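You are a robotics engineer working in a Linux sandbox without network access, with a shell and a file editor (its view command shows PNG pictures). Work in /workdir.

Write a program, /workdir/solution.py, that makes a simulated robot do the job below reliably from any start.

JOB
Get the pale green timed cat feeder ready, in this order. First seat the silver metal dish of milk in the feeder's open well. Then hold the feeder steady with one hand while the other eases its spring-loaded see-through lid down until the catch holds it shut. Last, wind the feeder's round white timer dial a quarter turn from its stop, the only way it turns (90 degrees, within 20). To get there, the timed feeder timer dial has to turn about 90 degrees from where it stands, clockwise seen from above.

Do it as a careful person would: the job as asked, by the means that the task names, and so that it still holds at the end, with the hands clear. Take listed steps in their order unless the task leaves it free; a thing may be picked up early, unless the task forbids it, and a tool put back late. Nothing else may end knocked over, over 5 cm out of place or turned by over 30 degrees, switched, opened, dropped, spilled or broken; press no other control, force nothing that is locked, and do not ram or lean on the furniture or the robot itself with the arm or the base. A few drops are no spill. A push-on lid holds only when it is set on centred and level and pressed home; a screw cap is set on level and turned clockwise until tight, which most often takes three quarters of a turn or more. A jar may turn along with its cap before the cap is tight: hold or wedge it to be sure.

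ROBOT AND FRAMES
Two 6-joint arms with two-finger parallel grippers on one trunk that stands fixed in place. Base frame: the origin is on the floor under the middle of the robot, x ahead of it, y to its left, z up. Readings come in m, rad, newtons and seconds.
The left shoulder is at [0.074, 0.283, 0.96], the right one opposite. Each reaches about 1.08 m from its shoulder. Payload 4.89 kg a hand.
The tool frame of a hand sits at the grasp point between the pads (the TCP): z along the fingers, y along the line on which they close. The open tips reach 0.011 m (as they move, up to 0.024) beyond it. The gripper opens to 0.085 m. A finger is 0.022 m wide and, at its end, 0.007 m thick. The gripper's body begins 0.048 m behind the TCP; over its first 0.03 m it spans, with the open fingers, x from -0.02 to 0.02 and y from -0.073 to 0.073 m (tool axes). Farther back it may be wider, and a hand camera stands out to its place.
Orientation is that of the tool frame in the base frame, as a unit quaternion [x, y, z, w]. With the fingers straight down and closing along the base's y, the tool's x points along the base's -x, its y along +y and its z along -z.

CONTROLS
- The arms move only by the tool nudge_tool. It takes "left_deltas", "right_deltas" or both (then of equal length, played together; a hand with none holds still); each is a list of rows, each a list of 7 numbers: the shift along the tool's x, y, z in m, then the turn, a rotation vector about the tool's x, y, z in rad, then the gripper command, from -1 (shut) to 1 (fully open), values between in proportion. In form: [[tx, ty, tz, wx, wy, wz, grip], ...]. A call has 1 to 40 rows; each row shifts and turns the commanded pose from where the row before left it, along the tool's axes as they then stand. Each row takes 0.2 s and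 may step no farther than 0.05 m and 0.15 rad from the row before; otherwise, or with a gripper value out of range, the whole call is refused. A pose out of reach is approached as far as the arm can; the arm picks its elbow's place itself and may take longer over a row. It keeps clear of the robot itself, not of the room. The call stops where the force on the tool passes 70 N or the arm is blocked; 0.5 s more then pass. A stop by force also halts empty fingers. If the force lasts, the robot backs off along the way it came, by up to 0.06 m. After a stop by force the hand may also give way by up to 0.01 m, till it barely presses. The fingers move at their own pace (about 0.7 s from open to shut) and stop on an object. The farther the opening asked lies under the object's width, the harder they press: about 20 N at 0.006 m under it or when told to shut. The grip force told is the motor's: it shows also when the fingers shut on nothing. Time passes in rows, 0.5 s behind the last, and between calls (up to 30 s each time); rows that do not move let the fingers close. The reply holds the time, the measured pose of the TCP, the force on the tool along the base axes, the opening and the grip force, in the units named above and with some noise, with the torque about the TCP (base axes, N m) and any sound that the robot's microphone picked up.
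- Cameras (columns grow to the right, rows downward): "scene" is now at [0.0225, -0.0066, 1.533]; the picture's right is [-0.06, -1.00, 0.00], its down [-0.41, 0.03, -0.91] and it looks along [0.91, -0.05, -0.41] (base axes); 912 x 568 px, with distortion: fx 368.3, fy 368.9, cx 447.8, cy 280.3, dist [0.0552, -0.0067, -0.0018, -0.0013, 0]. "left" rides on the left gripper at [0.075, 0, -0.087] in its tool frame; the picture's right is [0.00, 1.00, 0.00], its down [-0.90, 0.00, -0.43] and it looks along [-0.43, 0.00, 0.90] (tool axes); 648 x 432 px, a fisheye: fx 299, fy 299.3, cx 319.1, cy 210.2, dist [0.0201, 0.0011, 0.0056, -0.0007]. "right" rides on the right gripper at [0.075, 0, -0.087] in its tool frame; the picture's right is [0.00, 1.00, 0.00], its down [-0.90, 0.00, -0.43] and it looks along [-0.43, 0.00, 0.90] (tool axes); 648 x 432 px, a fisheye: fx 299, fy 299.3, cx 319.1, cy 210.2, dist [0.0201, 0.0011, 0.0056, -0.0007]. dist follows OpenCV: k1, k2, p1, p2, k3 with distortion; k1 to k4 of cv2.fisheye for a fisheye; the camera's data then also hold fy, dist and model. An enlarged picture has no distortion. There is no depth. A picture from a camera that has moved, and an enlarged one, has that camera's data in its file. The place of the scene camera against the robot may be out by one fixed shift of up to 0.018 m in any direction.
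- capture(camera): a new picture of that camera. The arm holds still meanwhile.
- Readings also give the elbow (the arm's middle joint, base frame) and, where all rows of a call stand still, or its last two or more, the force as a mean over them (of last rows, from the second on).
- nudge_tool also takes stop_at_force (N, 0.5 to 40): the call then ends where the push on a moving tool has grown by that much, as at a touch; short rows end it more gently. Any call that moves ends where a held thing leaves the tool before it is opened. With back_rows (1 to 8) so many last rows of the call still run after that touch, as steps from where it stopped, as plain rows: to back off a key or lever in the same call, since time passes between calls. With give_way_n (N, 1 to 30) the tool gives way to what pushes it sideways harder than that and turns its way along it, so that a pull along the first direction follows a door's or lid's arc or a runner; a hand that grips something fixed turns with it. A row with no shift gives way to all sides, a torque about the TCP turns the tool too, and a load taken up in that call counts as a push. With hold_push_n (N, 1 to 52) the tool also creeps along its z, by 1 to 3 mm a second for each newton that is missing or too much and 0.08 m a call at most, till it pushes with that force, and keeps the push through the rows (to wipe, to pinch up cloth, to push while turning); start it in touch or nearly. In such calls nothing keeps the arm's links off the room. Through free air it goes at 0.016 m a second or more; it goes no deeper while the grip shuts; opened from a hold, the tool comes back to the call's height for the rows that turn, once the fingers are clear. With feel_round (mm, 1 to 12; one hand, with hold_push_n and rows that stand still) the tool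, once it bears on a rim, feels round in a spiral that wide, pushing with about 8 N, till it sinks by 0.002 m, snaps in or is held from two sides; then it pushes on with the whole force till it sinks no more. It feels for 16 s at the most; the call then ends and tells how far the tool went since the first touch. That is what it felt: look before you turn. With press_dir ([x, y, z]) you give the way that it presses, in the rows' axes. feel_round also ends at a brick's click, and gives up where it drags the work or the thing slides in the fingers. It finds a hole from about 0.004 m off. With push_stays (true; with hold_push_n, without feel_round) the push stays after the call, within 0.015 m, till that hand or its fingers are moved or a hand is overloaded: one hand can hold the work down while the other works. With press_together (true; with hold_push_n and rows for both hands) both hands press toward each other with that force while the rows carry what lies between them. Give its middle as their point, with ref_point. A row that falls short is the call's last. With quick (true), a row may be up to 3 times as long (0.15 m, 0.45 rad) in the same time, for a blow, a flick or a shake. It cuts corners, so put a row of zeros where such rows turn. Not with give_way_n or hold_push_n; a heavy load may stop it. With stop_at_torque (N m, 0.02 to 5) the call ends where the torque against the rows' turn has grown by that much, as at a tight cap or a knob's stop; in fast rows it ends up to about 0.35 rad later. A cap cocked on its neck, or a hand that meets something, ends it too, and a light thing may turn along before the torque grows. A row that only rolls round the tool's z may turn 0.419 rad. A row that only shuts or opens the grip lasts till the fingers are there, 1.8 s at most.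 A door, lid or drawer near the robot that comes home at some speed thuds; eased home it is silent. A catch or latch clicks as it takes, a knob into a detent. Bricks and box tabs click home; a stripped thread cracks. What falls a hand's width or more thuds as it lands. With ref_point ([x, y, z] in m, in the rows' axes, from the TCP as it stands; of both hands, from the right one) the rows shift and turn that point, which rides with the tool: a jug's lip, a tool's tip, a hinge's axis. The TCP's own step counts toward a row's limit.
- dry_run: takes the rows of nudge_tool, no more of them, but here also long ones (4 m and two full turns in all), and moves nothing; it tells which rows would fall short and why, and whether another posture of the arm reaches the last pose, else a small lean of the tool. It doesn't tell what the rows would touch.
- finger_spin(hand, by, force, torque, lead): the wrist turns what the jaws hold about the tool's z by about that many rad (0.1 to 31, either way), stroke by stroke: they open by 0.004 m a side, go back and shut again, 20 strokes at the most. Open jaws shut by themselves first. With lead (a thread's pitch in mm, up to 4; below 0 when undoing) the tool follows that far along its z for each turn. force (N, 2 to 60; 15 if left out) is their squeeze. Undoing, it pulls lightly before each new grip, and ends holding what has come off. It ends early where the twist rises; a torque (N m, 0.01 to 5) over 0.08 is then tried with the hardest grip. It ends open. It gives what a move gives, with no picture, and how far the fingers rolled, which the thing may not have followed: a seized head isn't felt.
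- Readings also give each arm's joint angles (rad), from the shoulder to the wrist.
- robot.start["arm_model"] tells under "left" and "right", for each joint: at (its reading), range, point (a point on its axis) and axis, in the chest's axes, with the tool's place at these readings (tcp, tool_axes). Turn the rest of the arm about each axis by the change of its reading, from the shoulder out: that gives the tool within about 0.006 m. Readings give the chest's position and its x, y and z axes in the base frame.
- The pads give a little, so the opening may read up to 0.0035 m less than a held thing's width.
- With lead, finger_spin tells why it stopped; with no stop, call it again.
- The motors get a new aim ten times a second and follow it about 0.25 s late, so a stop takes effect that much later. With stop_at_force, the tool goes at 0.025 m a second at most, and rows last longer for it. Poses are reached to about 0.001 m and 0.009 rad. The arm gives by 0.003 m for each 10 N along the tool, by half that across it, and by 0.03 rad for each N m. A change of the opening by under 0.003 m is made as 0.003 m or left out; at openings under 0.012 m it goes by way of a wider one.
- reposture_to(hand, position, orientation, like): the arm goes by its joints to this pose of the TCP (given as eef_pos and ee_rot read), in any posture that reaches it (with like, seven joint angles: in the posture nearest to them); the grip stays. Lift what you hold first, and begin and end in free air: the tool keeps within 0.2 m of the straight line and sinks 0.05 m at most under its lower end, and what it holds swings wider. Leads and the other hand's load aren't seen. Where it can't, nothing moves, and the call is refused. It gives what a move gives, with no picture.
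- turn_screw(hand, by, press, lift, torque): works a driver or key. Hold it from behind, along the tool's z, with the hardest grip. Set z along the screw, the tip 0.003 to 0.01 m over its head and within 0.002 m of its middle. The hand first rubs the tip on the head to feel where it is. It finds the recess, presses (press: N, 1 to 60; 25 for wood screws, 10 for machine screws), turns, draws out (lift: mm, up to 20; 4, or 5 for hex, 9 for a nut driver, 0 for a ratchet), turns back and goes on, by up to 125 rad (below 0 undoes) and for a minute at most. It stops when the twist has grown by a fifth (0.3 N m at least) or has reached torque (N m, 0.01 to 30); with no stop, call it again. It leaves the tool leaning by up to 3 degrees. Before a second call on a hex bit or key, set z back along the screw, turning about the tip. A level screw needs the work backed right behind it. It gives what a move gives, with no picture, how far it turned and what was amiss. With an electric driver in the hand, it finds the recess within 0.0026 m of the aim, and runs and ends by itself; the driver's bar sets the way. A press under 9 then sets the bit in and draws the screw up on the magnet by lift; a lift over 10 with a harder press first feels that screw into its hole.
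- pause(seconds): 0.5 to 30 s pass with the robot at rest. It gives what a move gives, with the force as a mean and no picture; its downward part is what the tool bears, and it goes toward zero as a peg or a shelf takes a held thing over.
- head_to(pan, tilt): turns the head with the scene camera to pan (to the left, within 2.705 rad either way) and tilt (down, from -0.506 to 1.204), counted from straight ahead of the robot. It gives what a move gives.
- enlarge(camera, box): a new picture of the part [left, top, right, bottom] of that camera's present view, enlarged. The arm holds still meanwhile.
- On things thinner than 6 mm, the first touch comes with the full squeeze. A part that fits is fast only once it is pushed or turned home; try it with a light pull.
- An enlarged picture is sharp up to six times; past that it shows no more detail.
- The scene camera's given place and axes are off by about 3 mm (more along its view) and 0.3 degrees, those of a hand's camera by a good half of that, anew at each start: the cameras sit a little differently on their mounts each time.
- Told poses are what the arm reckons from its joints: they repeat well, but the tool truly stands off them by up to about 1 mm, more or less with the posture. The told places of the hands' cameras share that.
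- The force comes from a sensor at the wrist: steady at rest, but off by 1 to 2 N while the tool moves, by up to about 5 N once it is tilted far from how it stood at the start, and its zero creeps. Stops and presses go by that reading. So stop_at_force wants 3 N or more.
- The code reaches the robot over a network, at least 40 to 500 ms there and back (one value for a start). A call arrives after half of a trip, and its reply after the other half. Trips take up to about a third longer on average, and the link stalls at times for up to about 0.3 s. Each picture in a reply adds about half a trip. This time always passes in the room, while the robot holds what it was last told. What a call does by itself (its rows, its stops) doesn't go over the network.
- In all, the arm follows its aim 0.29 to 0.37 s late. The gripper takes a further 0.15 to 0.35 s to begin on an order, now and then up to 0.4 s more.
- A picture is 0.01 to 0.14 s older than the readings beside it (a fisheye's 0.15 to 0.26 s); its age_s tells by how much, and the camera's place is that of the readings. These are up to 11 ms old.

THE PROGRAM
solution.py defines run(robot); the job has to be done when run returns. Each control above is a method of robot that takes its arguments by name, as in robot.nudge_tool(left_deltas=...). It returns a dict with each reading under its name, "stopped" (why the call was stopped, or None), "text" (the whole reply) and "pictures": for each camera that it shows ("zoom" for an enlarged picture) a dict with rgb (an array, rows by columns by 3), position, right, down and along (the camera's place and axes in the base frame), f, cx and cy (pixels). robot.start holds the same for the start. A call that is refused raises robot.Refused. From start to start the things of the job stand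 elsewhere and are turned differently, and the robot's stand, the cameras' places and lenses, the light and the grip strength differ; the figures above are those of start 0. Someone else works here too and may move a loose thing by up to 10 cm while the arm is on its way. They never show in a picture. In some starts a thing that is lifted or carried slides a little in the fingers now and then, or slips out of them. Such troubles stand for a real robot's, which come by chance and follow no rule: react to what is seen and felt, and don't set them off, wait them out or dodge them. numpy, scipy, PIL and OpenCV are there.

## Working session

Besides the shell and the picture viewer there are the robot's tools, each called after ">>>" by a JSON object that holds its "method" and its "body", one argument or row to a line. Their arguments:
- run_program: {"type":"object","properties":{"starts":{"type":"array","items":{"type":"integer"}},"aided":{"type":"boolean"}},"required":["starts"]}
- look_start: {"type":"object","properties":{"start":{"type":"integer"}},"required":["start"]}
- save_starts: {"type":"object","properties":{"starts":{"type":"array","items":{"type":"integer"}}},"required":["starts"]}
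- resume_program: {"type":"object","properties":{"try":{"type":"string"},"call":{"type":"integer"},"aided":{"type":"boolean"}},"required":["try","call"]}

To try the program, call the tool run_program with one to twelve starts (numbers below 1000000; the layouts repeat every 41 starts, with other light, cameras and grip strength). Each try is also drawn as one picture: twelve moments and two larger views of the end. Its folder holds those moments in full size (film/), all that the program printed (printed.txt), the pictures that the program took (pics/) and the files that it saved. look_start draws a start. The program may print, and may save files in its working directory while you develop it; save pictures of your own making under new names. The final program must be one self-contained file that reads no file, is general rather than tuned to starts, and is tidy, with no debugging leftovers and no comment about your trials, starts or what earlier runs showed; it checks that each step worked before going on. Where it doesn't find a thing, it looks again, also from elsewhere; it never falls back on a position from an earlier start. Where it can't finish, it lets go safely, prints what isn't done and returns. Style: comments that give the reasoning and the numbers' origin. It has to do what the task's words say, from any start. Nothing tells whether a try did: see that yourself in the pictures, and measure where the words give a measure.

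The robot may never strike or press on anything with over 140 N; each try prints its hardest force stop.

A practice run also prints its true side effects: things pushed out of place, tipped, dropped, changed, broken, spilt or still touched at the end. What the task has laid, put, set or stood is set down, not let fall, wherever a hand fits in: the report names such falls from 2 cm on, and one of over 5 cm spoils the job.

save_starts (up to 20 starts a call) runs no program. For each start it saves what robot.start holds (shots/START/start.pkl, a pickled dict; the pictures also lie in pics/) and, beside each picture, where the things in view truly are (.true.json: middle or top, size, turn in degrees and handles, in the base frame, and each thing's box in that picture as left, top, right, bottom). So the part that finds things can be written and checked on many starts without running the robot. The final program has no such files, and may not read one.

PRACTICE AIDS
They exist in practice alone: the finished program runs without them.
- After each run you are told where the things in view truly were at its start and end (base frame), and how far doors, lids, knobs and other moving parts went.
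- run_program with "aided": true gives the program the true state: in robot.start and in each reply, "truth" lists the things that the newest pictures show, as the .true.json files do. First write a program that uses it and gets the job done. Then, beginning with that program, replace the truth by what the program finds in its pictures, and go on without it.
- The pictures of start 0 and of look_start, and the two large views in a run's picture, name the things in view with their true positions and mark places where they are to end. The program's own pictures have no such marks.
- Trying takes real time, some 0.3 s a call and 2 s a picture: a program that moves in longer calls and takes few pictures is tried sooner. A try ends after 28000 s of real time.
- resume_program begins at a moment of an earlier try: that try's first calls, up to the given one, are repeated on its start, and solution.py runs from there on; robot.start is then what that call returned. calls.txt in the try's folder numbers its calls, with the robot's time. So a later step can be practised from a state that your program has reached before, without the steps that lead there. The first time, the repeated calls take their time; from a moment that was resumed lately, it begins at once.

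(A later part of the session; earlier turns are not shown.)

```bash
cd /workdir && cat src/c_rig.py src/z_debug.py src/z_sight.py
```

```text
# ------------------------------------------------------------------- moving

MAX_ROWS = 40
ROW_TURN = 0.135      # a row may turn 0.15 rad


def grip_value(jaw):
    return 2 * jaw / JAW_MAX - 1


def resample(positions, axes, step):
    """Poses along a path, one for each row; it starts and ends gently."""
    turns = Rotation.from_matrix(axes)
    effort = np.maximum(np.linalg.norm(np.diff(positions, axis=0), axis=1) / step,
                        (turns[:-1].inv() * turns[1:]).magnitude() / min(ROW_TURN, 8 * step))
    marks = np.r_[0, np.cumsum(effort + 1e-6)]
    lengths = np.ones(int(marks[-1]) + 2)
    lengths[[0, -1]] = 0.5
    at = np.minimum(np.r_[0, np.cumsum(lengths)] / lengths.sum(), 1) * marks[-1]
    return np.column_stack([np.interp(at, marks, c) for c in positions.T]), Slerp(marks, turns)(at).as_matrix()


def rows_along(positions, axes, jaw):
    """The rows of nudge_tool that go from each pose to the next."""
    shifts = np.einsum("nij,ni->nj", axes[:-1], np.diff(positions, axis=0))
    turns = Rotation.from_matrix(np.swapaxes(axes[:-1], 1, 2) @ axes[1:]).as_rotvec()
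    return np.column_stack([shifts, turns, np.full(len(shifts), grip_value(jaw))]).tolist()


def still_rows(jaw, count=1):
    return [[0, 0, 0, 0, 0, 0, grip_value(jaw)]] * count


class Rig:
    """The two arms, with the newest readings."""

    def __init__(self, robot):
        self.robot, self.state = robot, robot.start
        self.arms = {hand: Arm(hand, robot.start) for hand in HANDS}
        self.jaws = dict.fromkeys(HANDS, JAW_MAX)      # as last asked
        self.heard = ""

    def pose(self, hand):
        return np.array(self.state[hand + "_eef_pos"]), Rotation.from_quat(self.state[hand + "_ee_rot"]).as_matrix()

    def width(self, hand):
        return self.state[hand + "_grip_width"]

    def posture(self, hand):
        return self.arms[hand].posture(*self.pose(hand), np.clip(self.width(hand), 0, JAW_MAX))

    def call(self, control, **arguments):
        reply = getattr(self.robot, control)(**arguments)
        self.state = {**self.state, **reply}           # a picture comes without the arms' readings
        self.heard += str(reply.get("heard") or "")
        return reply

    def play(self, hand, rows, **options):
        """Run rows; tells whether they all ran."""
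        for first in range(0, len(rows), MAX_ROWS):
            part = rows[first:first + MAX_ROWS]
            self.jaws[hand] = (part[-1][6] + 1) / 2 * JAW_MAX
            if self.call("nudge_tool", **{hand + "_deltas": part}, **options)["stopped"]:
                return False
        return True

    def follow(self, hand, positions, axes, step=0.04, **options):
        """Go through poses from where the hand stands, at most that step a row."""
        position, now = self.pose(hand)
        positions = np.vstack([position, positions])
        axes = np.concatenate([now[None], np.broadcast_to(axes, (len(positions) - 1, 3, 3))])
        return self.play(hand, rows_along(*resample(positions, axes, step), self.jaws[hand]), **options)

    def shift(self, hand, by, step=0.02, **options):
        position, axes = self.pose(hand)
        return self.follow(hand, position + by, axes, step, **options)

    def back_off(self, hand, length=BACK_OFF):
        return self.shift(hand, -length * self.pose(hand)[1][:, 2])

    def set_jaw(self, hand, jaw):
        """A row that only moves the fingers lasts till they are there."""
        return self.play(hand, still_rows(jaw))


# ---- development log
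import inspect as _inspect
np.set_printoptions(precision=3,suppress=True,linewidth=200)
_call=Rig.call
import builtins as _b
_file=open('log.txt','w')
def _log(*a): _b.print(*a,file=_file,flush=True)
def print(*a):
    _log(*a)
    if str(a[0]).startswith('Not done'): _b.print(*a)
def _logged(self,control,**a):
    L=_call(self,control,**a)
    if control=='nudge_tool':
        h='left' if 'left_deltas' in a else 'right'
        who=[f.function for f in _inspect.stack(0)[1:7] if f.function not in('call','play','follow','shift','run','_wrapped','move_dish')][:2]
        std=('stopped','text','time_s','truth','pictures','chest position','chest axes','head pan, tilt')
        ex={k:v for k,v in L.items() if k not in std and not k.startswith(('left_','right_')) and 'joints allow' not in k}
        _log(f"{L['time_s']:.1f}",'<'.join(who),h[0],len(a[h+'_deltas']),np.array(L[h+'_eef_pos']),'w',L[h+'_grip_width'],'F',L[h+'_wrist_force'],'Fo',L[OTHER[h]+'_wrist_force'],('TOUCH' if 'as much as was asked' in (L['stopped'] or '') else 'STOP '+L['stopped'] if L['stopped'] else ''),{k:v for k,v in ex.items() if not k.startswith('stopped in')} or '')
    return L
Rig.call=_logged
_best=best_plan
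def best_plan(searches,**k):
    c,p=_best(searches,**k)
    if not (p is not None and len(p.values)==12 and p.worst>0.7): print('   plan',c,None if p is None else (round(float(p.cost),2),round(float(p.worst),2),p.values))
    return c,p

import pickle as _pickle
_seen={}
_count=[0]
def _things(self): return {t['name']:t for t in self.rig.state.get('truth') or []}
_picture=Eyes.picture
def _pic(self,camera,*a):
    p=_picture(self,camera,*a); self.last=p
    for n,t in _things(self).items():
        c=t.get('centre')
        if c is not None and n not in('timed feeder lid','timed feeder timer dial'):
            if n in _seen and np.linalg.norm(np.subtract(c,_seen[n]))>0.006 and n!='feeder dish': print('   !!! TRUE MOVE',n,_seen[n],c)
            _seen[n]=c
    return p
Eyes.picture=_pic
def _save(self,what,camera,near,extra=None):
    _pickle.dump(dict(cam=camera,what=what,belief=near,extra=extra,shift=self.scene_shift,pic=self.last.data,truth=_things(self),state={k:v for k,v in self.rig.state.items() if k not in('pictures','truth')}),open(f'look_{_count[0]:02d}_{what}_{camera}.pkl','wb')); _count[0]+=1
def _tf(self):
    f=_things(self).get('timed feeder'); return None if f is None else np.array([*f['centre'][:2],rad(f['yaw'])])
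def _ef(a,b): return None if a is None or b is None else np.round(np.r_[(a-b)[:2]*1000,np.degrees(wrap(a[2]-b[2]))],1)
_feeder,_dish,_survey=Eyes.feeder,Eyes.dish,Eyes.survey
def _f(self,camera,near,held=None):
    r=_feeder(self,camera,near,held); _save(self,'feeder',camera,near,held)
    print('   SEE feeder',_count[0]-1,camera,'ok' if r is not None else 'FAIL',STAT['pose'],'vs belief',_ef(STAT['pose'],near),'vs true',_ef(STAT['pose'],_tf(self)),'share %.2f firm %.1f n %d'%(STAT['share'],STAT['firm'],STAT['n']))
    return r
def _d(self,camera,near,*a):
    r=_dish(self,camera,near,*a); _save(self,'dish',camera,near); d=_things(self).get('feeder dish'); p=STAT['pose'][:3]-DISH_HEIGHT*UP
    print('   SEE dish',_count[0]-1,camera,'ok' if r is not None else 'FAIL',p,'vs belief',np.round((p-near)*1000,1),'vs true',None if d is None else (np.round((p-d['centre']+0.02*UP)*1000,1),d['tilt']),'tilt',np.round(np.degrees(STAT['pose'][3:]),1),'share %.2f n %d'%(STAT['share'],STAT['n']))
    return r
def _s(self):
    r=_survey(self); _save(self,'survey','scene',None,self.scene.data)
    print('   SEE survey',r,None if r is None else _ef(r[1],_tf(self))); return r
Eyes.feeder,Eyes.dish,Eyes.survey=_f,_d,_s
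```

```bash
cd /workdir && cat src/e_job.py
```

```text
# ------------------------------------------------------------------ the job

PARK = {hand: (np.array([0.45, side * 0.40, 1.15]), pointing(-side * 0.5, 0.5))
        for hand, side in (("left", 1), ("right", -1))}    # out of the scene camera's view of the work
TOUCH = 5             # N: above the force sensor's error on the move
DIAL_AIM = rad(100)   # the timer runs back from the moment it is let go,
DIAL_RUN = rad(4)     # by this much a second
ATTEMPTS = 6


def moved(before, after):
    """How far the feeder's far corners lie from where they were."""
    return np.linalg.norm(after[:2] - before[:2]) + 0.14 * abs(wrap(after[2] - before[2]))


class Job:
    def __init__(self, robot):
        self.rig = Rig(robot)
        self.arms = self.rig.arms
        self.eyes = Eyes(self.rig)
        self.rng = np.random.default_rng(0)
        self.corner = self.feeder = self.dish = None
        self.dish_up = UP
        self.in_hand = self.trail = None       # the held dish's foot in the tool frame; the way it has come
        self.lid_angle = LID_OPEN

    # -- going places

    def solids(self):
        solids = [box((0.6, -2, 0), (2, 2, 1.03))] if self.corner is None else room_solids(self.corner)
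        if self.feeder is not None:
            solids += feeder_solids(self.feeder, self.lid_angle)
        if self.dish is not None:
            solids.append(post(self.dish, DISH_R, self.dish[2] + DISH_HEIGHT))
        return solids

    def travel(self, hand, position, axes, jaw):
        """Take an empty hand to a pose by a way that touches nothing."""
        rig, arm = self.rig, self.arms[hand]
        start, goal = rig.posture(hand).joints, arm.solve(position, axes)[0]
        # The fingers move on the way, so they count as open if they are at either end.
        widest = max(jaw, rig.jaws[hand])
        if jaw < widest or np.abs(goal - start).max() < 0.3:
            rig.set_jaw(hand, jaw)
            widest = jaw
        _, plan = best_plan({hand: lambda: plan_way(arm, start, goal, widest, self.solids(),
                                                    rig.posture(OTHER[hand]), self.rng)}, attempts=4)
        if plan is None:
            raise GiveUp(f"the {hand} hand has no free way")
        rig.jaws[hand] = jaw
        if not rig.follow(hand, *arm.pose(curve(start, goal, plan.values, 60)[1:])):
            raise GiveUp(f"the {hand} hand was stopped on its way: {rig.state['stopped']}")
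        if np.linalg.norm(rig.pose(hand)[0] - position) > 0.01:
            raise GiveUp(f"the {hand} hand fell short of its aim")

    def park(self, hand):
        if np.linalg.norm(self.rig.pose(hand)[0] - PARK[hand][0]) > 0.02:
            self.travel(hand, *PARK[hand], self.rig.jaws[hand])

    def view(self, hand, target, swing=0.0):
        """Bring a hand's camera over a place; tells whether it has a pose for that."""
        arm = self.arms[hand]
        plan = plan_view(arm, target, arm.bearing(target) + swing, self.solids(),
                         self.rig.posture(OTHER[hand]), self.corner, self.rng)
        if plan.worst < 0.3:
            return False
        self.travel(hand, *view_pose(plan.values, target), JAW_MAX)
        return True

    # -- finding things

    def survey(self):
        """Find the counter, the feeder and the dish with the scene camera."""
        for hand in HANDS:
            self.park(hand)
        for pan, tilt in ((0.05, 0.6), (0.25, 0.5), (-0.2, 0.7), (0.1, 0.75)):
            self.rig.call("head_to", pan=pan, tilt=tilt)
            found = self.eyes.survey()
            if found is None:
                continue
            self.corner, self.feeder, self.dish = found
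            # The scene camera is up to 25 mm out, a hand's camera 3 mm. More means that the feeder was moved.
            if self.check_feeder((), HANDS) < 0.035:
                shift = np.r_[(self.feeder - found[1])[:2], 0]
                self.eyes.scene_shift = shift
                self.corner, self.dish = self.corner + shift[:2], self.dish + shift
                return
        raise GiveUp("the feeder and the dish are not in sight")

    def look_for(self, find, target, cameras, free_hands):
        """Look with the cameras as they stand, then with the free hands from three sides."""
        for camera in cameras:
            found = find(camera)
            if found is not None:
                return found
        for hand in free_hands:
            self.park(hand)
        for swing in (0, 0.7, -0.7):
            for hand in free_hands:
                if self.view(hand, target, swing):
                    found = find(hand)
                    self.park(hand)
                    if found is not None:
                        return found
        return None

    def check_feeder(self, cameras, free_hands):
        """Find the feeder anew; tells how far it was from the belief."""
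        held = None if self.in_hand is None else self.dish
        found = self.look_for(lambda camera: self.eyes.feeder(camera, self.feeder, held),
                              placed(self.feeder, [0, 0, DECK_Z]), cameras, free_hands)
        if found is None:
            raise GiveUp("the feeder is not in sight")
        shift, self.feeder = moved(self.feeder, found), found
        return shift

    def check_dish(self, hand):
        """The same for the dish, when no hand holds it."""
        found = (self.look_for(lambda camera: self.eyes.dish(camera, self.dish), self.dish, (hand,), HANDS)
                 or self.eyes.dish("scene", np.r_[WORK, SCALE_Z], WORK_HALF.max()))
        if found is None:
            raise GiveUp("the dish is not in sight")
        shift = np.linalg.norm(found[0] - self.dish)
        self.dish, self.dish_up = found
        return shift

    # -- the dish

    def dish_is_seated(self):
        """Caught on the well's edge, it would lie 20 mm higher or more, and aslant."""
        offset = local(self.feeder, self.dish) - WELL
        return np.abs(offset[:2]).max() < 0.025 and offset[2] < 0.012 and self.dish_up[2] > np.cos(rad(10))

    def plan_dish(self, grips, dish, held=None):
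        routes = plan_routes(dish, self.feeder, self.corner, self.rng)
        return best_plan({(hand, side, i): partial(plan_dish, self.arms[hand], side, route, dish, self.feeder,
                                                   self.corner, self.rng, held)
                          for hand, side in grips for i, route in enumerate(routes)}, good=0.3)

    def seat_dish(self):
        for _ in range(ATTEMPTS):
            choice, plan = self.plan_dish([(hand, side) for hand in HANDS for side in (1, -1)], self.dish)
            if plan is None:
                raise GiveUp("neither arm can bring the dish to the well")
            hand, side, _ = choice
            self.park(OTHER[hand])
            if self.take_dish(hand, side, plan.values):
                try:
                    self.bring_dish(hand, side, plan.values)
                finally:
                    self.release_dish(hand)
                self.check_feeder((hand, "scene"), HANDS)
                self.check_dish(hand)
            if self.dish_is_seated():
                return
        raise GiveUp("the dish would not go into the well")

    def holds_dish(self, hand):
        """Shut on the wall the fingers read 3 to 5 mm, on nothing 0."""
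        return 0.001 < self.rig.width(hand) < 0.009

    def take_dish(self, hand, side, values):
        """Pinch the dish's wall; tells whether it is in the fingers."""
        rig = self.rig
        pick, _, lean = values[:3]
        position, axes = dish_grip(self.dish, pick, lean, side)
        ready = position - BACK_OFF * axes[:, 2]
        self.travel(hand, ready, axes, DISH_JAW)
        shifts = self.check_feeder(("scene", hand), (OTHER[hand],)), self.check_dish(hand)
        if max(*shifts, np.linalg.norm(rig.pose(hand)[0] - ready)) > 0.015 or self.dish_is_seated():
            return False
        # A dish that has slipped onto an edge lies aslant, with its rim higher or lower on this side.
        foot = self.dish - DISH_R * (vec(np.cos(pick), np.sin(pick), 0) @ self.dish_up) * UP
        position, axes = dish_grip(foot, pick, lean, side)
        rig.follow(hand, position - 0.04 * axes[:, 2], axes, 0.015)
        if rig.follow(hand, position, axes, 0.005, stop_at_force=TOUCH):
            rig.set_jaw(hand, 0)
            if self.holds_dish(hand):
                self.dish, self.in_hand = foot, (foot - position) @ axes
                self.trail = position[None], axes[None]
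                return True
            rig.set_jaw(hand, DISH_JAW)
        rig.back_off(hand)
        self.check_dish(hand)
        return False

    def move_dish(self, hand, positions, axes, step, **options):
        """Move the hand that holds the dish; tells whether it got there with the dish."""
        arrived = self.rig.follow(hand, positions, axes, step, **options)
        position, axes = self.rig.pose(hand)
        self.dish = position + axes @ self.in_hand
        return arrived and self.holds_dish(hand)

    def bring_dish(self, hand, side, values):
        """Carry the dish to above the well and lower it, until it stands there or has slipped away."""
        start = self.dish
        for _ in range(3):
            feet, azimuths = carry_path(values, start, self.feeder, 40)
            positions, axes = dish_grip(feet, azimuths, values[2], side)
            self.trail = np.vstack([self.trail[0], positions]), np.vstack([self.trail[1], axes])
            if not (self.move_dish(hand, positions[0], axes[0], 0.008)
                    and self.move_dish(hand, positions, axes, 0.02)):
                return
            if self.check_feeder((hand, "scene"), (OTHER[hand],)) < 0.015 and self.lower_dish(hand, values[1]):
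                return
            # The feeder was moved, or the dish met its edge: go on from here.
            start = np.r_[self.dish[:2], SCALE_Z]
            _, plan = self.plan_dish([(hand, side)], start, held=values[1:3])
            if plan is None or not self.holds_dish(hand):
                return
            values = plan.values

    def lower_dish(self, hand, azimuth):
        """Lower the dish until it touches; tells whether that was on the well's floor."""
        position, axes = self.rig.pose(hand)
        seen = self.eyes.dish(hand, self.dish, 0.03)
        if seen and np.linalg.norm(seen[0] - self.dish) > 0.007:      # it has slid in the fingers
            self.in_hand = (seen[0] - position) @ axes
        seat = seat_of(self.feeder, azimuth) - axes @ self.in_hand
        self.move_dish(hand, np.r_[seat[:2], position[2]], axes, 0.01)
        if self.move_dish(hand, seat + 0.012 * UP, axes, 0.005, stop_at_force=TOUCH):
            self.move_dish(hand, seat - 0.01 * UP, axes, 0.0015, stop_at_force=TOUCH - 1)
        # The dish can only meet the well's edge while it is 25 mm or more above the floor.
        if self.dish[2] > WELL[2] + 0.022:
            return False
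        self.trail = None
        return True

    def release_dish(self, hand):
        """Let go; a dish that doesn't stand in the well first goes back the way it came."""
        if self.trail is not None and self.holds_dish(hand):
            positions, axes = self.trail
            reached = np.linalg.norm(positions - self.rig.pose(hand)[0], axis=1).argmin()
            way = slice(max(reached, 1), 0, -1)
            if self.move_dish(hand, positions[way], axes[way], 0.015):
                self.move_dish(hand, positions[0] - 0.01 * UP, axes[0], 0.0015, stop_at_force=TOUCH - 1)
        self.in_hand = self.trail = None
        self.rig.set_jaw(hand, RELEASE_JAW)
        self.rig.back_off(hand)

    # -- the lid

    def plan_lid(self, holders, lid_angle):
        return best_plan({hand: partial(plan_lid, self.arms[hand], self.arms[OTHER[hand]], lid_angle,
                                        self.feeder, self.corner, self.rng) for hand in holders})

    def shut_lid(self):
        self.rig.heard = ""
        for _ in range(ATTEMPTS):
            holder, plan = self.plan_lid(HANDS, self.lid_angle)
            draw = None
            if plan is None or plan.worst < 0.4:
                holder, plan, draw = self.plan_lid_in_two(holder, plan)
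            pusher = OTHER[holder]
            self.park(pusher)
            if not self.hold_feeder(holder, plan.values):
                continue
            if draw is not None:
                self.draw_lid(pusher, draw.values)
            caught = self.ease_lid(pusher, plan.values)
            self.park(pusher)
            self.rig.shift(holder, HOLD_RISE * UP)
            if caught:
                return
        raise GiveUp("the lid's catch did not take")

    def plan_lid_in_two(self, holder, plan):
        """Where the shut fingers can hardly get behind the lid, the open hand first draws it forward."""
        options = [(plan.worst, holder, plan, None)] if plan else []
        for hand in HANDS:
            _, rest = self.plan_lid((hand,), LID_DRAWN)
            if rest:
                held = self.arms[hand].posture(*hold_pose(rest.values, self.feeder), 0)
                draw = plan_draw(self.arms[OTHER[hand]], held, self.feeder, self.corner, self.rng)
                options.append((min(rest.worst, draw.worst), hand, rest, draw))
        best = max(options, key=lambda option: option[0], default=(-1,))
        if best[0] < 0:
            raise GiveUp("the lid is out of reach")
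        return best[1:]

    def hold_feeder(self, hand, values):
        """Press the shut fingertips on the feeder's deck and leave them there."""
        rig = self.rig
        position, axes = hold_pose(values, self.feeder)
        self.travel(hand, position + HOLD_RISE * UP, axes, 0)
        if self.check_feeder((hand, "scene"), (OTHER[hand],)) > 0.012:
            return False
        position, axes = hold_pose(values, self.feeder)
        rig.follow(hand, position + 0.014 * UP, axes, 0.01)
        touched = not rig.follow(hand, position - 0.012 * UP, axes, 0.002, stop_at_force=TOUCH - 1)
        if touched:
            rig.play(hand, still_rows(0, 5), hold_push_n=8, push_stays=True, press_dir=(axes.T @ -UP).tolist())
            return True
        rig.follow(hand, position + HOLD_RISE * UP, axes, 0.01)
        return False

    def draw_lid(self, hand, values):
        rig = self.rig
        positions, axes = draw_path(values, self.feeder, DRAW_ANGLES)
        self.travel(hand, positions[0] - BACK_OFF * axes[0, :, 2], axes[0], JAW_MAX)
        if (rig.follow(hand, positions[0], axes[0], 0.005, stop_at_force=TOUCH)
                and rig.follow(hand, positions, axes, 0.005, stop_at_force=2 * TOUCH)):
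            self.lid_angle = LID_DRAWN
        rig.back_off(hand)

    def ease_lid(self, hand, values):
        """Take the lid down with the shut fingertips; tells whether the catch clicked."""
        rig = self.rig
        positions, axes = lid_path(values, self.feeder, np.linspace(0, 1, 30))
        self.travel(hand, positions[0] - BACK_OFF * axes[0, :, 2], axes[0], 0)
        if not rig.follow(hand, positions[0], axes[0], 0.005, stop_at_force=TOUCH):
            rig.back_off(hand)
            return False
        rig.follow(hand, positions[:-1], axes[:-1], 0.015)
        rig.follow(hand, positions[-1] - 0.008 * UP, axes[-1], 0.002, stop_at_force=TOUCH + 2)
        rig.follow(hand, positions[-1] + HOLD_RISE * UP, axes[-1], 0.015)
        if "click" in rig.heard:
            self.lid_angle = 0
        return "click" in rig.heard

    # -- the dial

    def plan_strokes(self):
        """One stroke if an arm can swing that far round the dial, else two or three."""
        options = []
        for count in (1, 2, 3):
            stroke = (DIAL_AIM + (count - 1) * 2.5 * DIAL_RUN) / count      # a new grip takes about 2.5 s
            hand, plan = best_plan({hand: partial(plan_dial, self.arms[hand], self.feeder, self.corner,
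                                                  stroke, self.rng) for hand in HANDS}, attempts=1)
            if plan:
                options.append((plan.worst, hand, plan.values, count, stroke))
                if plan.worst > 0.35:
                    break
        if not options:
            raise GiveUp("the dial is out of reach")
        return max(options, key=lambda option: option[0])[1:]

    def holds_dial(self, hand):
        return abs(self.rig.width(hand) - 2 * DIAL_R) < 0.005

    def take_dial(self, hand, values):
        rig = self.rig
        positions, axes = dial_path(values, self.feeder, np.zeros(1))
        self.travel(hand, positions[0] + DIAL_RISE * UP, axes[0], DIAL_JAW)
        if self.check_feeder((hand, "scene"), (OTHER[hand],)) > 0.012:
            return False
        positions, axes = dial_path(values, self.feeder, np.zeros(1))
        rig.follow(hand, positions[0] + 0.03 * UP, axes[0], 0.01)
        if rig.follow(hand, positions[0], axes[0], 0.005, stop_at_force=TOUCH):
            rig.set_jaw(hand, 0)
            if self.holds_dial(hand):
                return True
            rig.set_jaw(hand, DIAL_JAW)
        rig.follow(hand, positions[0] + DIAL_RISE * UP, axes[0], 0.015)
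        return False

    def wind_dial(self):
        rig = self.rig
        for _ in range(ATTEMPTS):
            hand, values, count, stroke = self.plan_strokes()
            self.park(OTHER[hand])
            if self.take_dial(hand, values):
                break
        else:
            raise GiveUp("the dial could not be gripped")
        wound = 0
        for left in range(count, 0, -1):
            part = stroke if left > 1 else min(DIAL_AIM - wound, stroke + rad(5))
            positions, axes = dial_path(values, self.feeder, np.linspace(0, part, 20))
            if not (rig.follow(hand, positions[1:], axes[1:]) and self.holds_dial(hand)):
                raise GiveUp("the dial did not follow the fingers")
            wound += part
            if left > 1:
                began = rig.state["time_s"]
                back = rows_along(*resample(positions[::-1], axes[::-1], 0.04), DIAL_JAW)
                rig.play(hand, still_rows(DIAL_JAW) + back + still_rows(0))
                wound -= DIAL_RUN * (rig.state["time_s"] - began - 1.2)
        self.leave(hand, DIAL_JAW)

    def leave(self, hand, jaw):
        """Open the fingers and take the hand up and back, in one call."""
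        position, axes = self.rig.pose(hand)
        back = 0.04 * unit((self.arms[hand].base - position) * [1, 1, 0])
        way = position + np.array([0 * UP, DIAL_RISE * UP, (DIAL_RISE + 0.03) * UP + back])
        self.rig.play(hand, still_rows(jaw) + rows_along(*resample(way, np.array([axes] * 3), 0.04), jaw))

    def let_go(self):
        """Take both hands off the work."""
        for hand in HANDS:
            if self.rig.pose(hand)[0][2] < DECK_Z + LID_LENGTH:
                self.leave(hand, DIAL_JAW if self.holds_dial(hand) else self.rig.jaws[hand])


def run(robot):
    job = Job(robot)
    steps = [("seating the dish", job.seat_dish), ("shutting the lid", job.shut_lid),
             ("winding the dial", job.wind_dial)]
    try:
        job.survey()
        while steps:
            steps[0][1]()
            steps.pop(0)
    except (GiveUp, robot.Refused) as reason:
        print(f"Not done: {', '.join(name for name, _ in steps)} ({reason})")
        job.let_go()
```

```bash
cd /workdir && cat src/d_sight.py; cat offl.py
```

```text
# ------------------------------------------------------------------- seeing
# A thing is found by laying its outline over a picture and comparing the colours
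# just inside and just outside of it. Differences of logarithms don't depend on
# the light or on a camera's colour cast.

class Picture:
    """One picture, as logarithms of its colours; what can't be trusted is NaN."""

    def __init__(self, data, shift=0.0):
        self.data = data
        self.position = np.add(data["position"], shift)
        self.axes = np.transpose([data["right"], data["down"], data["along"]])
        self.logs = np.log(cv2.GaussianBlur(np.float32(data["rgb"]), (0, 0), 0.8) + 8)
        if data.get("model") == "fisheye":      # its corners are black
            rows, columns = np.indices(self.logs.shape[:2])
            self.logs[np.hypot(columns - data["cx"], rows - data["cy"]) > 1.08 * data["f"]] = np.nan

    def pixels(self, points):
        data = self.data
        x, y, z = np.moveaxis(np.float32(points - self.position) @ np.float32(self.axes), -1, 0)
        if data.get("model") == "fisheye":
            off = np.hypot(x, y) + 1e-9
            angle = np.arctan2(off, z)
            scale = angle * np.polyval(np.float32([*data["dist"][::-1], 1]), angle ** 2) / off
            u, v = x * scale, y * scale
        else:
            u, v = x / np.maximum(z, 1e-3), y / np.maximum(z, 1e-3)
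            if "dist" in data:
                k1, k2, p1, p2, k3 = data["dist"]
                square = np.minimum(u * u + v * v, 4)
                scale = np.polyval([k3, k2, k1, 1], square)
                u, v = (u * scale + 2 * p1 * u * v + p2 * (square + 2 * u * u),
                        v * scale + 2 * p2 * u * v + p1 * (square + 2 * v * v))
        return np.stack([data["cx"] + data["f"] * u, data["cy"] + data.get("fy", data["f"]) * v], -1)

    def colours(self, points):
        """Logarithms of red, green and blue, along the first axis."""
        places = np.float32(self.pixels(points)).reshape(-1, points.shape[-2], 2)
        found = cv2.remap(self.logs, places, None, cv2.INTER_LINEAR, borderValue=[np.nan] * 3)
        return np.moveaxis(found.reshape(points.shape), -1, 0)

    def hide(self, points):
        """Leave out what lies behind the hull of these points."""
        hull = cv2.convexHull(np.int32(np.clip(self.pixels(points), -9999, 9999)))
        cv2.fillConvexPoly(self.logs, hull, [np.nan] * 3)

    def hide_arm(self, posture):
        for centre, radius in zip(posture.balls, posture.radii * 1.15 + 0.002):
            ray = centre - self.position
            if ray @ self.axes[:, 2] > radius:
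                side = unit(np.cross(ray, self.axes[:, 1] + [0, 0, 1e-3]))
                self.hide(centre + ring(radius, 12)[:, :2] @ [side, unit(np.cross(ray, side))])


def climb(score, candidates, scales, stages, rng):
    """The best of the candidates, each improved by ever smaller random steps.

    A stage is (how far from the outline to compare, how many candidates go on).
    """
    for reach, keep in stages:
        batches = np.array_split(candidates, len(candidates) // 2000 + 1)
        scores = np.concatenate([score(batch, reach) for batch in batches])
        candidates = candidates[np.argsort(-scores)[:keep]]
        for size in (1, 0.7, 0.5, 0.35, 0.25, 0.15):
            steps = rng.normal(size=(len(candidates), 40, len(scales))) * scales * reach * size
            steps[:, 0] = 0
            trials = candidates[:, None] + steps
            best = score(trials.reshape(-1, len(scales)), reach).reshape(len(trials), -1).argmax(1)
            candidates = trials[np.arange(len(trials)), best]
    return candidates[score(candidates, stages[-1][0]).argmax()]


def span(middle, half, step):
    count = int(np.ceil(half / step))
    return middle + step * np.arange(-count, count + 1)


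def lattice(*axes):
    return np.stack(np.meshgrid(*axes, indexing="ij"), -1).reshape(-1, len(axes))


def feeder_edges():
    """Points on the edges of the body, key and knob, with the normals of the two faces that meet there."""
    edges = []          # point, normal, normal, greener inside (1) or outside (-1), room inside
    for low, high, spacing, sign in (((-BODY_X, BODY_FRONT, 0.803), (BODY_X, BODY_BACK, DECK_Z), 0.018, 1),
                                     (KEY - [KEY_X, KEY_Y, 0.005], KEY + [KEY_X, KEY_Y, 0], 0.007, -1)):
        middle, half = np.add(high, low) / 2, np.subtract(high, low) / 2
        for along, one, two in (np.eye(3)[np.roll([0, 1, 2], k)] for k in range(3)):
            count = max(round(2 * half @ along / spacing), 1)
            edges += [(middle + half * (a * one + b * two + t * along), a * one, b * two, sign, half[:2].min() / 2)
                      for a in (1, -1) for b in (1, -1) for t in (2 * np.arange(count) + 1) / count - 1]
    edges += [(DIAL + DIAL_R * out + (DIAL_TOP - DIAL[2]) * up, out, up, -1, DIAL_R / 2)
              for out in ring(1, 12) for up in (UP, -UP)]
    return [np.array(column) for column in zip(*edges)]


EDGE_POINTS, EDGE_ONE, EDGE_TWO, EDGE_SIGN, EDGE_ROOM = feeder_edges()


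def feeder_contrast(picture, poses, reach):
    """How well each edge point shows for each pose (up to 1); NaN where it is no outline or is hidden."""
    axes, places = turn(2, poses[:, 2]), poses * [1, 1, 0]
    view = np.einsum("nij,ni->nj", axes, picture.position - places)[:, None] - EDGE_POINTS
    outline = (dot(view, EDGE_ONE) > 0) != (dot(view, EDGE_TWO) > 0)
    outward = unit(EDGE_ONE + EDGE_TWO)
    pairs = np.vstack([EDGE_POINTS - np.minimum(reach, EDGE_ROOM)[:, None] * outward, EDGE_POINTS + reach * outward])
    red, green, _ = picture.colours(pairs @ np.swapaxes(axes, 1, 2) + places[:, None])
    inside, outside = np.split(green - red, 2, -1)
    # The feeder is greener by 0.27 than anything grey, and by more than wood or the key.
    return np.where(outline, np.tanh(EDGE_SIGN * (inside - outside) / 0.25), np.nan)


FEEDER_STAGES = ((0.02, 16), (0.008, 5), (0.003, 2), (0.0012, 1))


def fit_feeder(picture, candidates, rng, near=None):
    """The feeder's pose, or None unless enough of its outline shows to pin it down."""
    def score(poses, reach):
        return np.nansum(feeder_contrast(picture, poses, reach) - 0.2, 1)

    scales = np.array([0.7, 0.7, 5])
    poses = [climb(score, candidates, scales, FEEDER_STAGES, rng)]
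    if near is not None:       # the coarse stages may lose a feeder of which little shows
        poses.append(climb(score, near[None], scales, FEEDER_STAGES[2:], rng))
    pose = poses[score(np.array(poses), 0.0012).argmax()]
    contrast = feeder_contrast(picture, pose[None], 0.0024)[0]
    shown = contrast > 0.35
    # Each point that shows fixes the pose square to its edge and to the line of sight.
    view = local(pose, picture.position) - EDGE_POINTS[shown]
    normal = unit(np.cross(np.cross(EDGE_ONE, EDGE_TWO)[shown], view))
    fixes = np.column_stack([normal[:, :2], np.cross(EDGE_POINTS[shown], normal)[:, 2] / 0.12])
    firmness = np.linalg.eigvalsh(fixes.T @ fixes)[0]
    share = shown.sum() / max(np.isfinite(contrast).sum(), 1)
    STAT.update(share=share, firm=firmness, n=shown.sum(), pose=pose)
    return pose if share > 0.65 and firmness > 0.9 else None


RIM = ring(1, 40)
RIM_R = DISH_R + 0.0007     # to the outside of the rolled edge


def dish_axes(poses):
    return turn(0, poses[..., 3]) @ turn(1, poses[..., 4])


def dish_contrast(picture, poses, reach):
    """How well each point of the rim shows, and how like milk the bottom looks.

    A pose is the middle of the rim and its tilts about x and y.
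    """
    milk = ring(0.02, 4) - 0.015 * UP
    points = np.vstack([RIM * (RIM_R - reach), RIM * (RIM_R + reach), milk])
    colours = picture.colours(points @ np.swapaxes(dish_axes(poses), 1, 2) + poses[:, None, :3])
    inside, outside, (red, green, blue) = np.split(colours, [len(RIM), 2 * len(RIM)], -1)
    # Polished steel mirrors its surroundings, so any difference in colour counts.
    step = inside - outside
    tint = np.linalg.norm(step - step.mean(0), axis=0)
    rim = np.tanh(np.hypot(step.mean(0), 2 * tint) / 0.4)
    # Unlike the teal bowl, the wood and the scale, milk and steel are nearly grey and not dark.
    unlike = np.maximum.reduce([np.abs(green - red + 0.05) - 0.22, np.abs(blue - red + 0.15) - 0.45, 3.9 - green])
    return rim, np.nan_to_num(np.clip(unlike / 0.15, 0, 1)).mean(-1)


DISH_STAGES = ((0.005, 12), (0.0025, 4), (0.001, 2))


def fit_dish(picture, candidates, scales, rng, near=None):
    """The dish's foot (as if it were level) and its upward direction; None unless most of its rim shows."""
    def score(poses, reach):
        rim, unlike = dish_contrast(picture, poses, reach)
        return np.nansum(rim - 0.3, 1) / len(RIM) - 0.3 * unlike - 0.3 * (poses[:, 3:] ** 2).sum(1)

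    pose = climb(score, candidates, np.array(scales), DISH_STAGES, rng)
    if near is not None:       # of two like fits, the one where the dish is believed to be is the likelier
        close = climb(score, near + lattice(*[span(0, 0.006, 0.003)] * 3, [0], [0]), np.array(scales),
                      DISH_STAGES[1:], rng)
        far_score, close_score = score(np.array([pose, close]), 0.001)
        STAT.update(far=far_score, close=close_score, farpose=pose)
        pose = close if close_score > far_score - 0.03 else pose
    rim, unlike = (part[0] for part in dish_contrast(picture, pose[None], 0.0015))
    shown, seen = (rim > 0.45).sum(), np.isfinite(rim).sum()
    STAT.update(share=shown / max(seen, 1), n=shown, unlike=unlike, pose=pose, mean=np.nanmean(rim))
    found = shown > 0.7 * seen and shown > 0.45 * len(RIM) and unlike < 0.5
    return (pose[:3] - DISH_HEIGHT * UP, dish_axes(pose)[:, 2]) if found else None


def step_at(places, values, width):
    """Where the values rise most, and by how much."""
    rise = np.nan_to_num(np.convolve(values, np.r_[np.ones(width), -np.ones(width)] / width, "valid"))
    i = rise.argmax()
    return places[i + width - 1:i + width + 1].mean(), rise[i]


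def find_corner(picture, feeder):
    """The counter's front left corner, or None; the robot stands square to the counter."""
    # The wooden top, 20 mm thick, ends over white doors.
    xs = np.arange(0.45, 0.9, 0.003)
    red, _, blue = picture.colours(vec(xs[:, None], feeder[1] - np.arange(0.1, 0.45, 0.01), COUNTER_Z - 0.02))
    front, rise = step_at(xs, np.median(red - blue, 1), 6)
    # The doors end against the darker room. The top overhangs them by 25 mm in front and 10 mm at the side.
    ys = feeder[1] + np.arange(-0.2, 0.4, 0.003)
    blue = picture.colours(vec(front + 0.025, ys[:, None], np.arange(0.62, 0.73, 0.01)))[2]
    left, fall = step_at(ys, -np.median(blue, 1), 8)
    STAT.update(rise=rise, fall=fall)
    return np.array([front, left + 0.01]) if min(rise, fall) > 0.2 else None


MOVED_BY = 0.12                  # someone may move a thing by 0.1
WORK = np.array([0.88, 0.0])     # the middle of the strip of counter that the arms reach,
WORK_HALF = np.array([0.25, 0.45])   # and half of its size


class Eyes:
    """Takes pictures and finds the things in them."""

    def __init__(self, rig):
        self.rig = rig
        self.rng = np.random.default_rng(0)
        self.scene = None                  # the scene camera's whole view
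        self.scene_shift = np.zeros(3)     # how far its given place is out

    def picture(self, camera, middle, half):
        """A new picture without the arms; the far scene camera enlarges that patch of the counter."""
        if camera == "scene":
            patch = self.scene.pixels(np.r_[middle[:2], DECK_Z] + lattice(*[(-1, 1)] * 3) * np.r_[half, 0.05])
            size = self.scene.logs.shape[1::-1]
            corners = np.clip([patch.min(0), patch.max(0)], 0, size)
            reply = self.rig.call("enlarge", camera=camera, box=[int(c) for c in corners.flat])
            picture = Picture(reply["pictures"]["zoom"], self.scene_shift)
        else:
            picture = Picture(self.rig.call("capture", camera=camera)["pictures"][camera])
        for hand in HANDS:
            picture.hide_arm(self.rig.posture(hand))
        return picture

    def survey(self):
        """The counter's corner, the feeder's pose and the dish's foot from afar, or None."""
        self.scene = Picture(self.rig.call("capture", camera="scene")["pictures"]["scene"], self.scene_shift)
        picture = self.picture("scene", WORK, WORK_HALF)
        coarse, fine = ([span(*side, step) for side in zip(WORK, WORK_HALF)] for step in (0.025, 0.006))
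        feeder = fit_feeder(picture, lattice(*coarse, span(0, 3, 0.21)), self.rng)
        # From afar the dish's size tells little of its height, so it is taken to stand level on the scale.
        dish = fit_dish(picture, lattice(*fine, [SCALE_Z + DISH_HEIGHT], [0], [0]), [0.6, 0.6, 0, 0, 0], self.rng)
        corner = None if feeder is None else find_corner(self.scene, feeder)
        return None if corner is None or dish is None else (corner, feeder, dish[0])

    def feeder(self, camera, near, held=None):
        """The feeder's pose, or None; held is the foot of a dish that hangs before it."""
        picture = self.picture(camera, near, [0.14 + MOVED_BY] * 2)
        if held is not None:
            picture.hide(held + np.vstack([ring(DISH_R + 0.005, 16) + DISH_HEIGHT * UP,
                                           ring(DISH_FOOT_R + 0.005, 16) - 0.005 * UP]))
        shifts = span(0, MOVED_BY, 0.02)
        return fit_feeder(picture, near + lattice(shifts, shifts, span(0, 0.6, 0.15)), self.rng, near)

    def dish(self, camera, near, within=MOVED_BY):
        """The dish's foot and upward direction, or None; it may have dropped as low as the counter."""
        picture = self.picture(camera, near, [DISH_R + within] * 2)
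        heights = np.arange(COUNTER_Z, max(near[2], DECK_Z) + 0.01, 0.015) + DISH_HEIGHT
        candidates = lattice(span(near[0], within, 0.006), span(near[1], within, 0.006), heights, [0], [0])
        return fit_dish(picture, candidates, [0.6, 0.6, 0.8, 6, 6], self.rng, np.r_[near + DISH_HEIGHT * UP, 0, 0])


STAT = {}
import sys,time,pickle
exec(open('/workdir/src/a_model.py').read()+open('/workdir/src/b_plan.py').read())
import dev
def layout(s):
    T=dev.truth(s); st=dev.start(s); f=T['timed feeder']; d=T['feeder dish']['centre']
    c=np.array(pickle.load(open('/workdir/corners2.pkl','rb'))[s])
    return {h:Arm(h,st) for h in HANDS},np.array([*f['centre'][:2],rad(f['yaw'])]),np.array([d[0],d[1],SCALE_Z]),c,st
np.set_printoptions(precision=2,suppress=True,linewidth=200)
if __name__=='__main__':
  what=sys.argv[1]
  for s in (map(int,sys.argv[2:]) if len(sys.argv)>2 else range(40)):
    arms,F,D,C,st=layout(s); rng=np.random.default_rng(0); t=time.time()
    if what=='ik':
        for h in HANDS:
            p=np.array(st[h+'_eef_pos']);R=Rotation.from_quat(st[h+'_ee_rot']).as_matrix()
            q,sp=arms[h].solve(p,R); print(q,st[h+'_joint angles'])
            R=pointing(0.3,0.5,1.0); q,sp=arms[h].solve(p,R); p2,R2=arms[h].pose(q); print(np.abs(p2-p).max(),np.abs(R2-R).max())
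    if what=='dial':
        r={(h,n):plan_dial(arms[h],F,C,rad(n),rng) for n in (100,55,40) for h in HANDS}
    if what=='dish':
        ro=plan_routes(D,F,C,rng); r={(h,k,i):plan_dish(arms[h],k,ro[i],D,F,C,rng) for i in range(len(ro)) for h in HANDS for k in (1,-1)}
    if what=='lid':
        r={h:plan_lid(arms[h],arms[OTHER[h]],LID_OPEN,F,C,rng) for h in HANDS}
    if what=='draw':
        r={h:plan_lid(arms[h],arms[OTHER[h]],LID_DRAWN,F,C,rng) for h in HANDS}
        for h in HANDS: r['d'+h]=plan_draw(arms[OTHER[h]],arms[h].posture(*hold_pose(r[h].values,F),0),F,C,rng); print(r['d'+h].values)
    if what!='ik':
        b=min(r,key=lambda k:r[k].cost)
        print(s,round(np.degrees(F[2])),' '.join(f'{v.cost:.1f}/{v.worst:.2f}' for v in r.values()),'|',b,r[b].values,f'{time.time()-t:.1f}s',flush=True)
```

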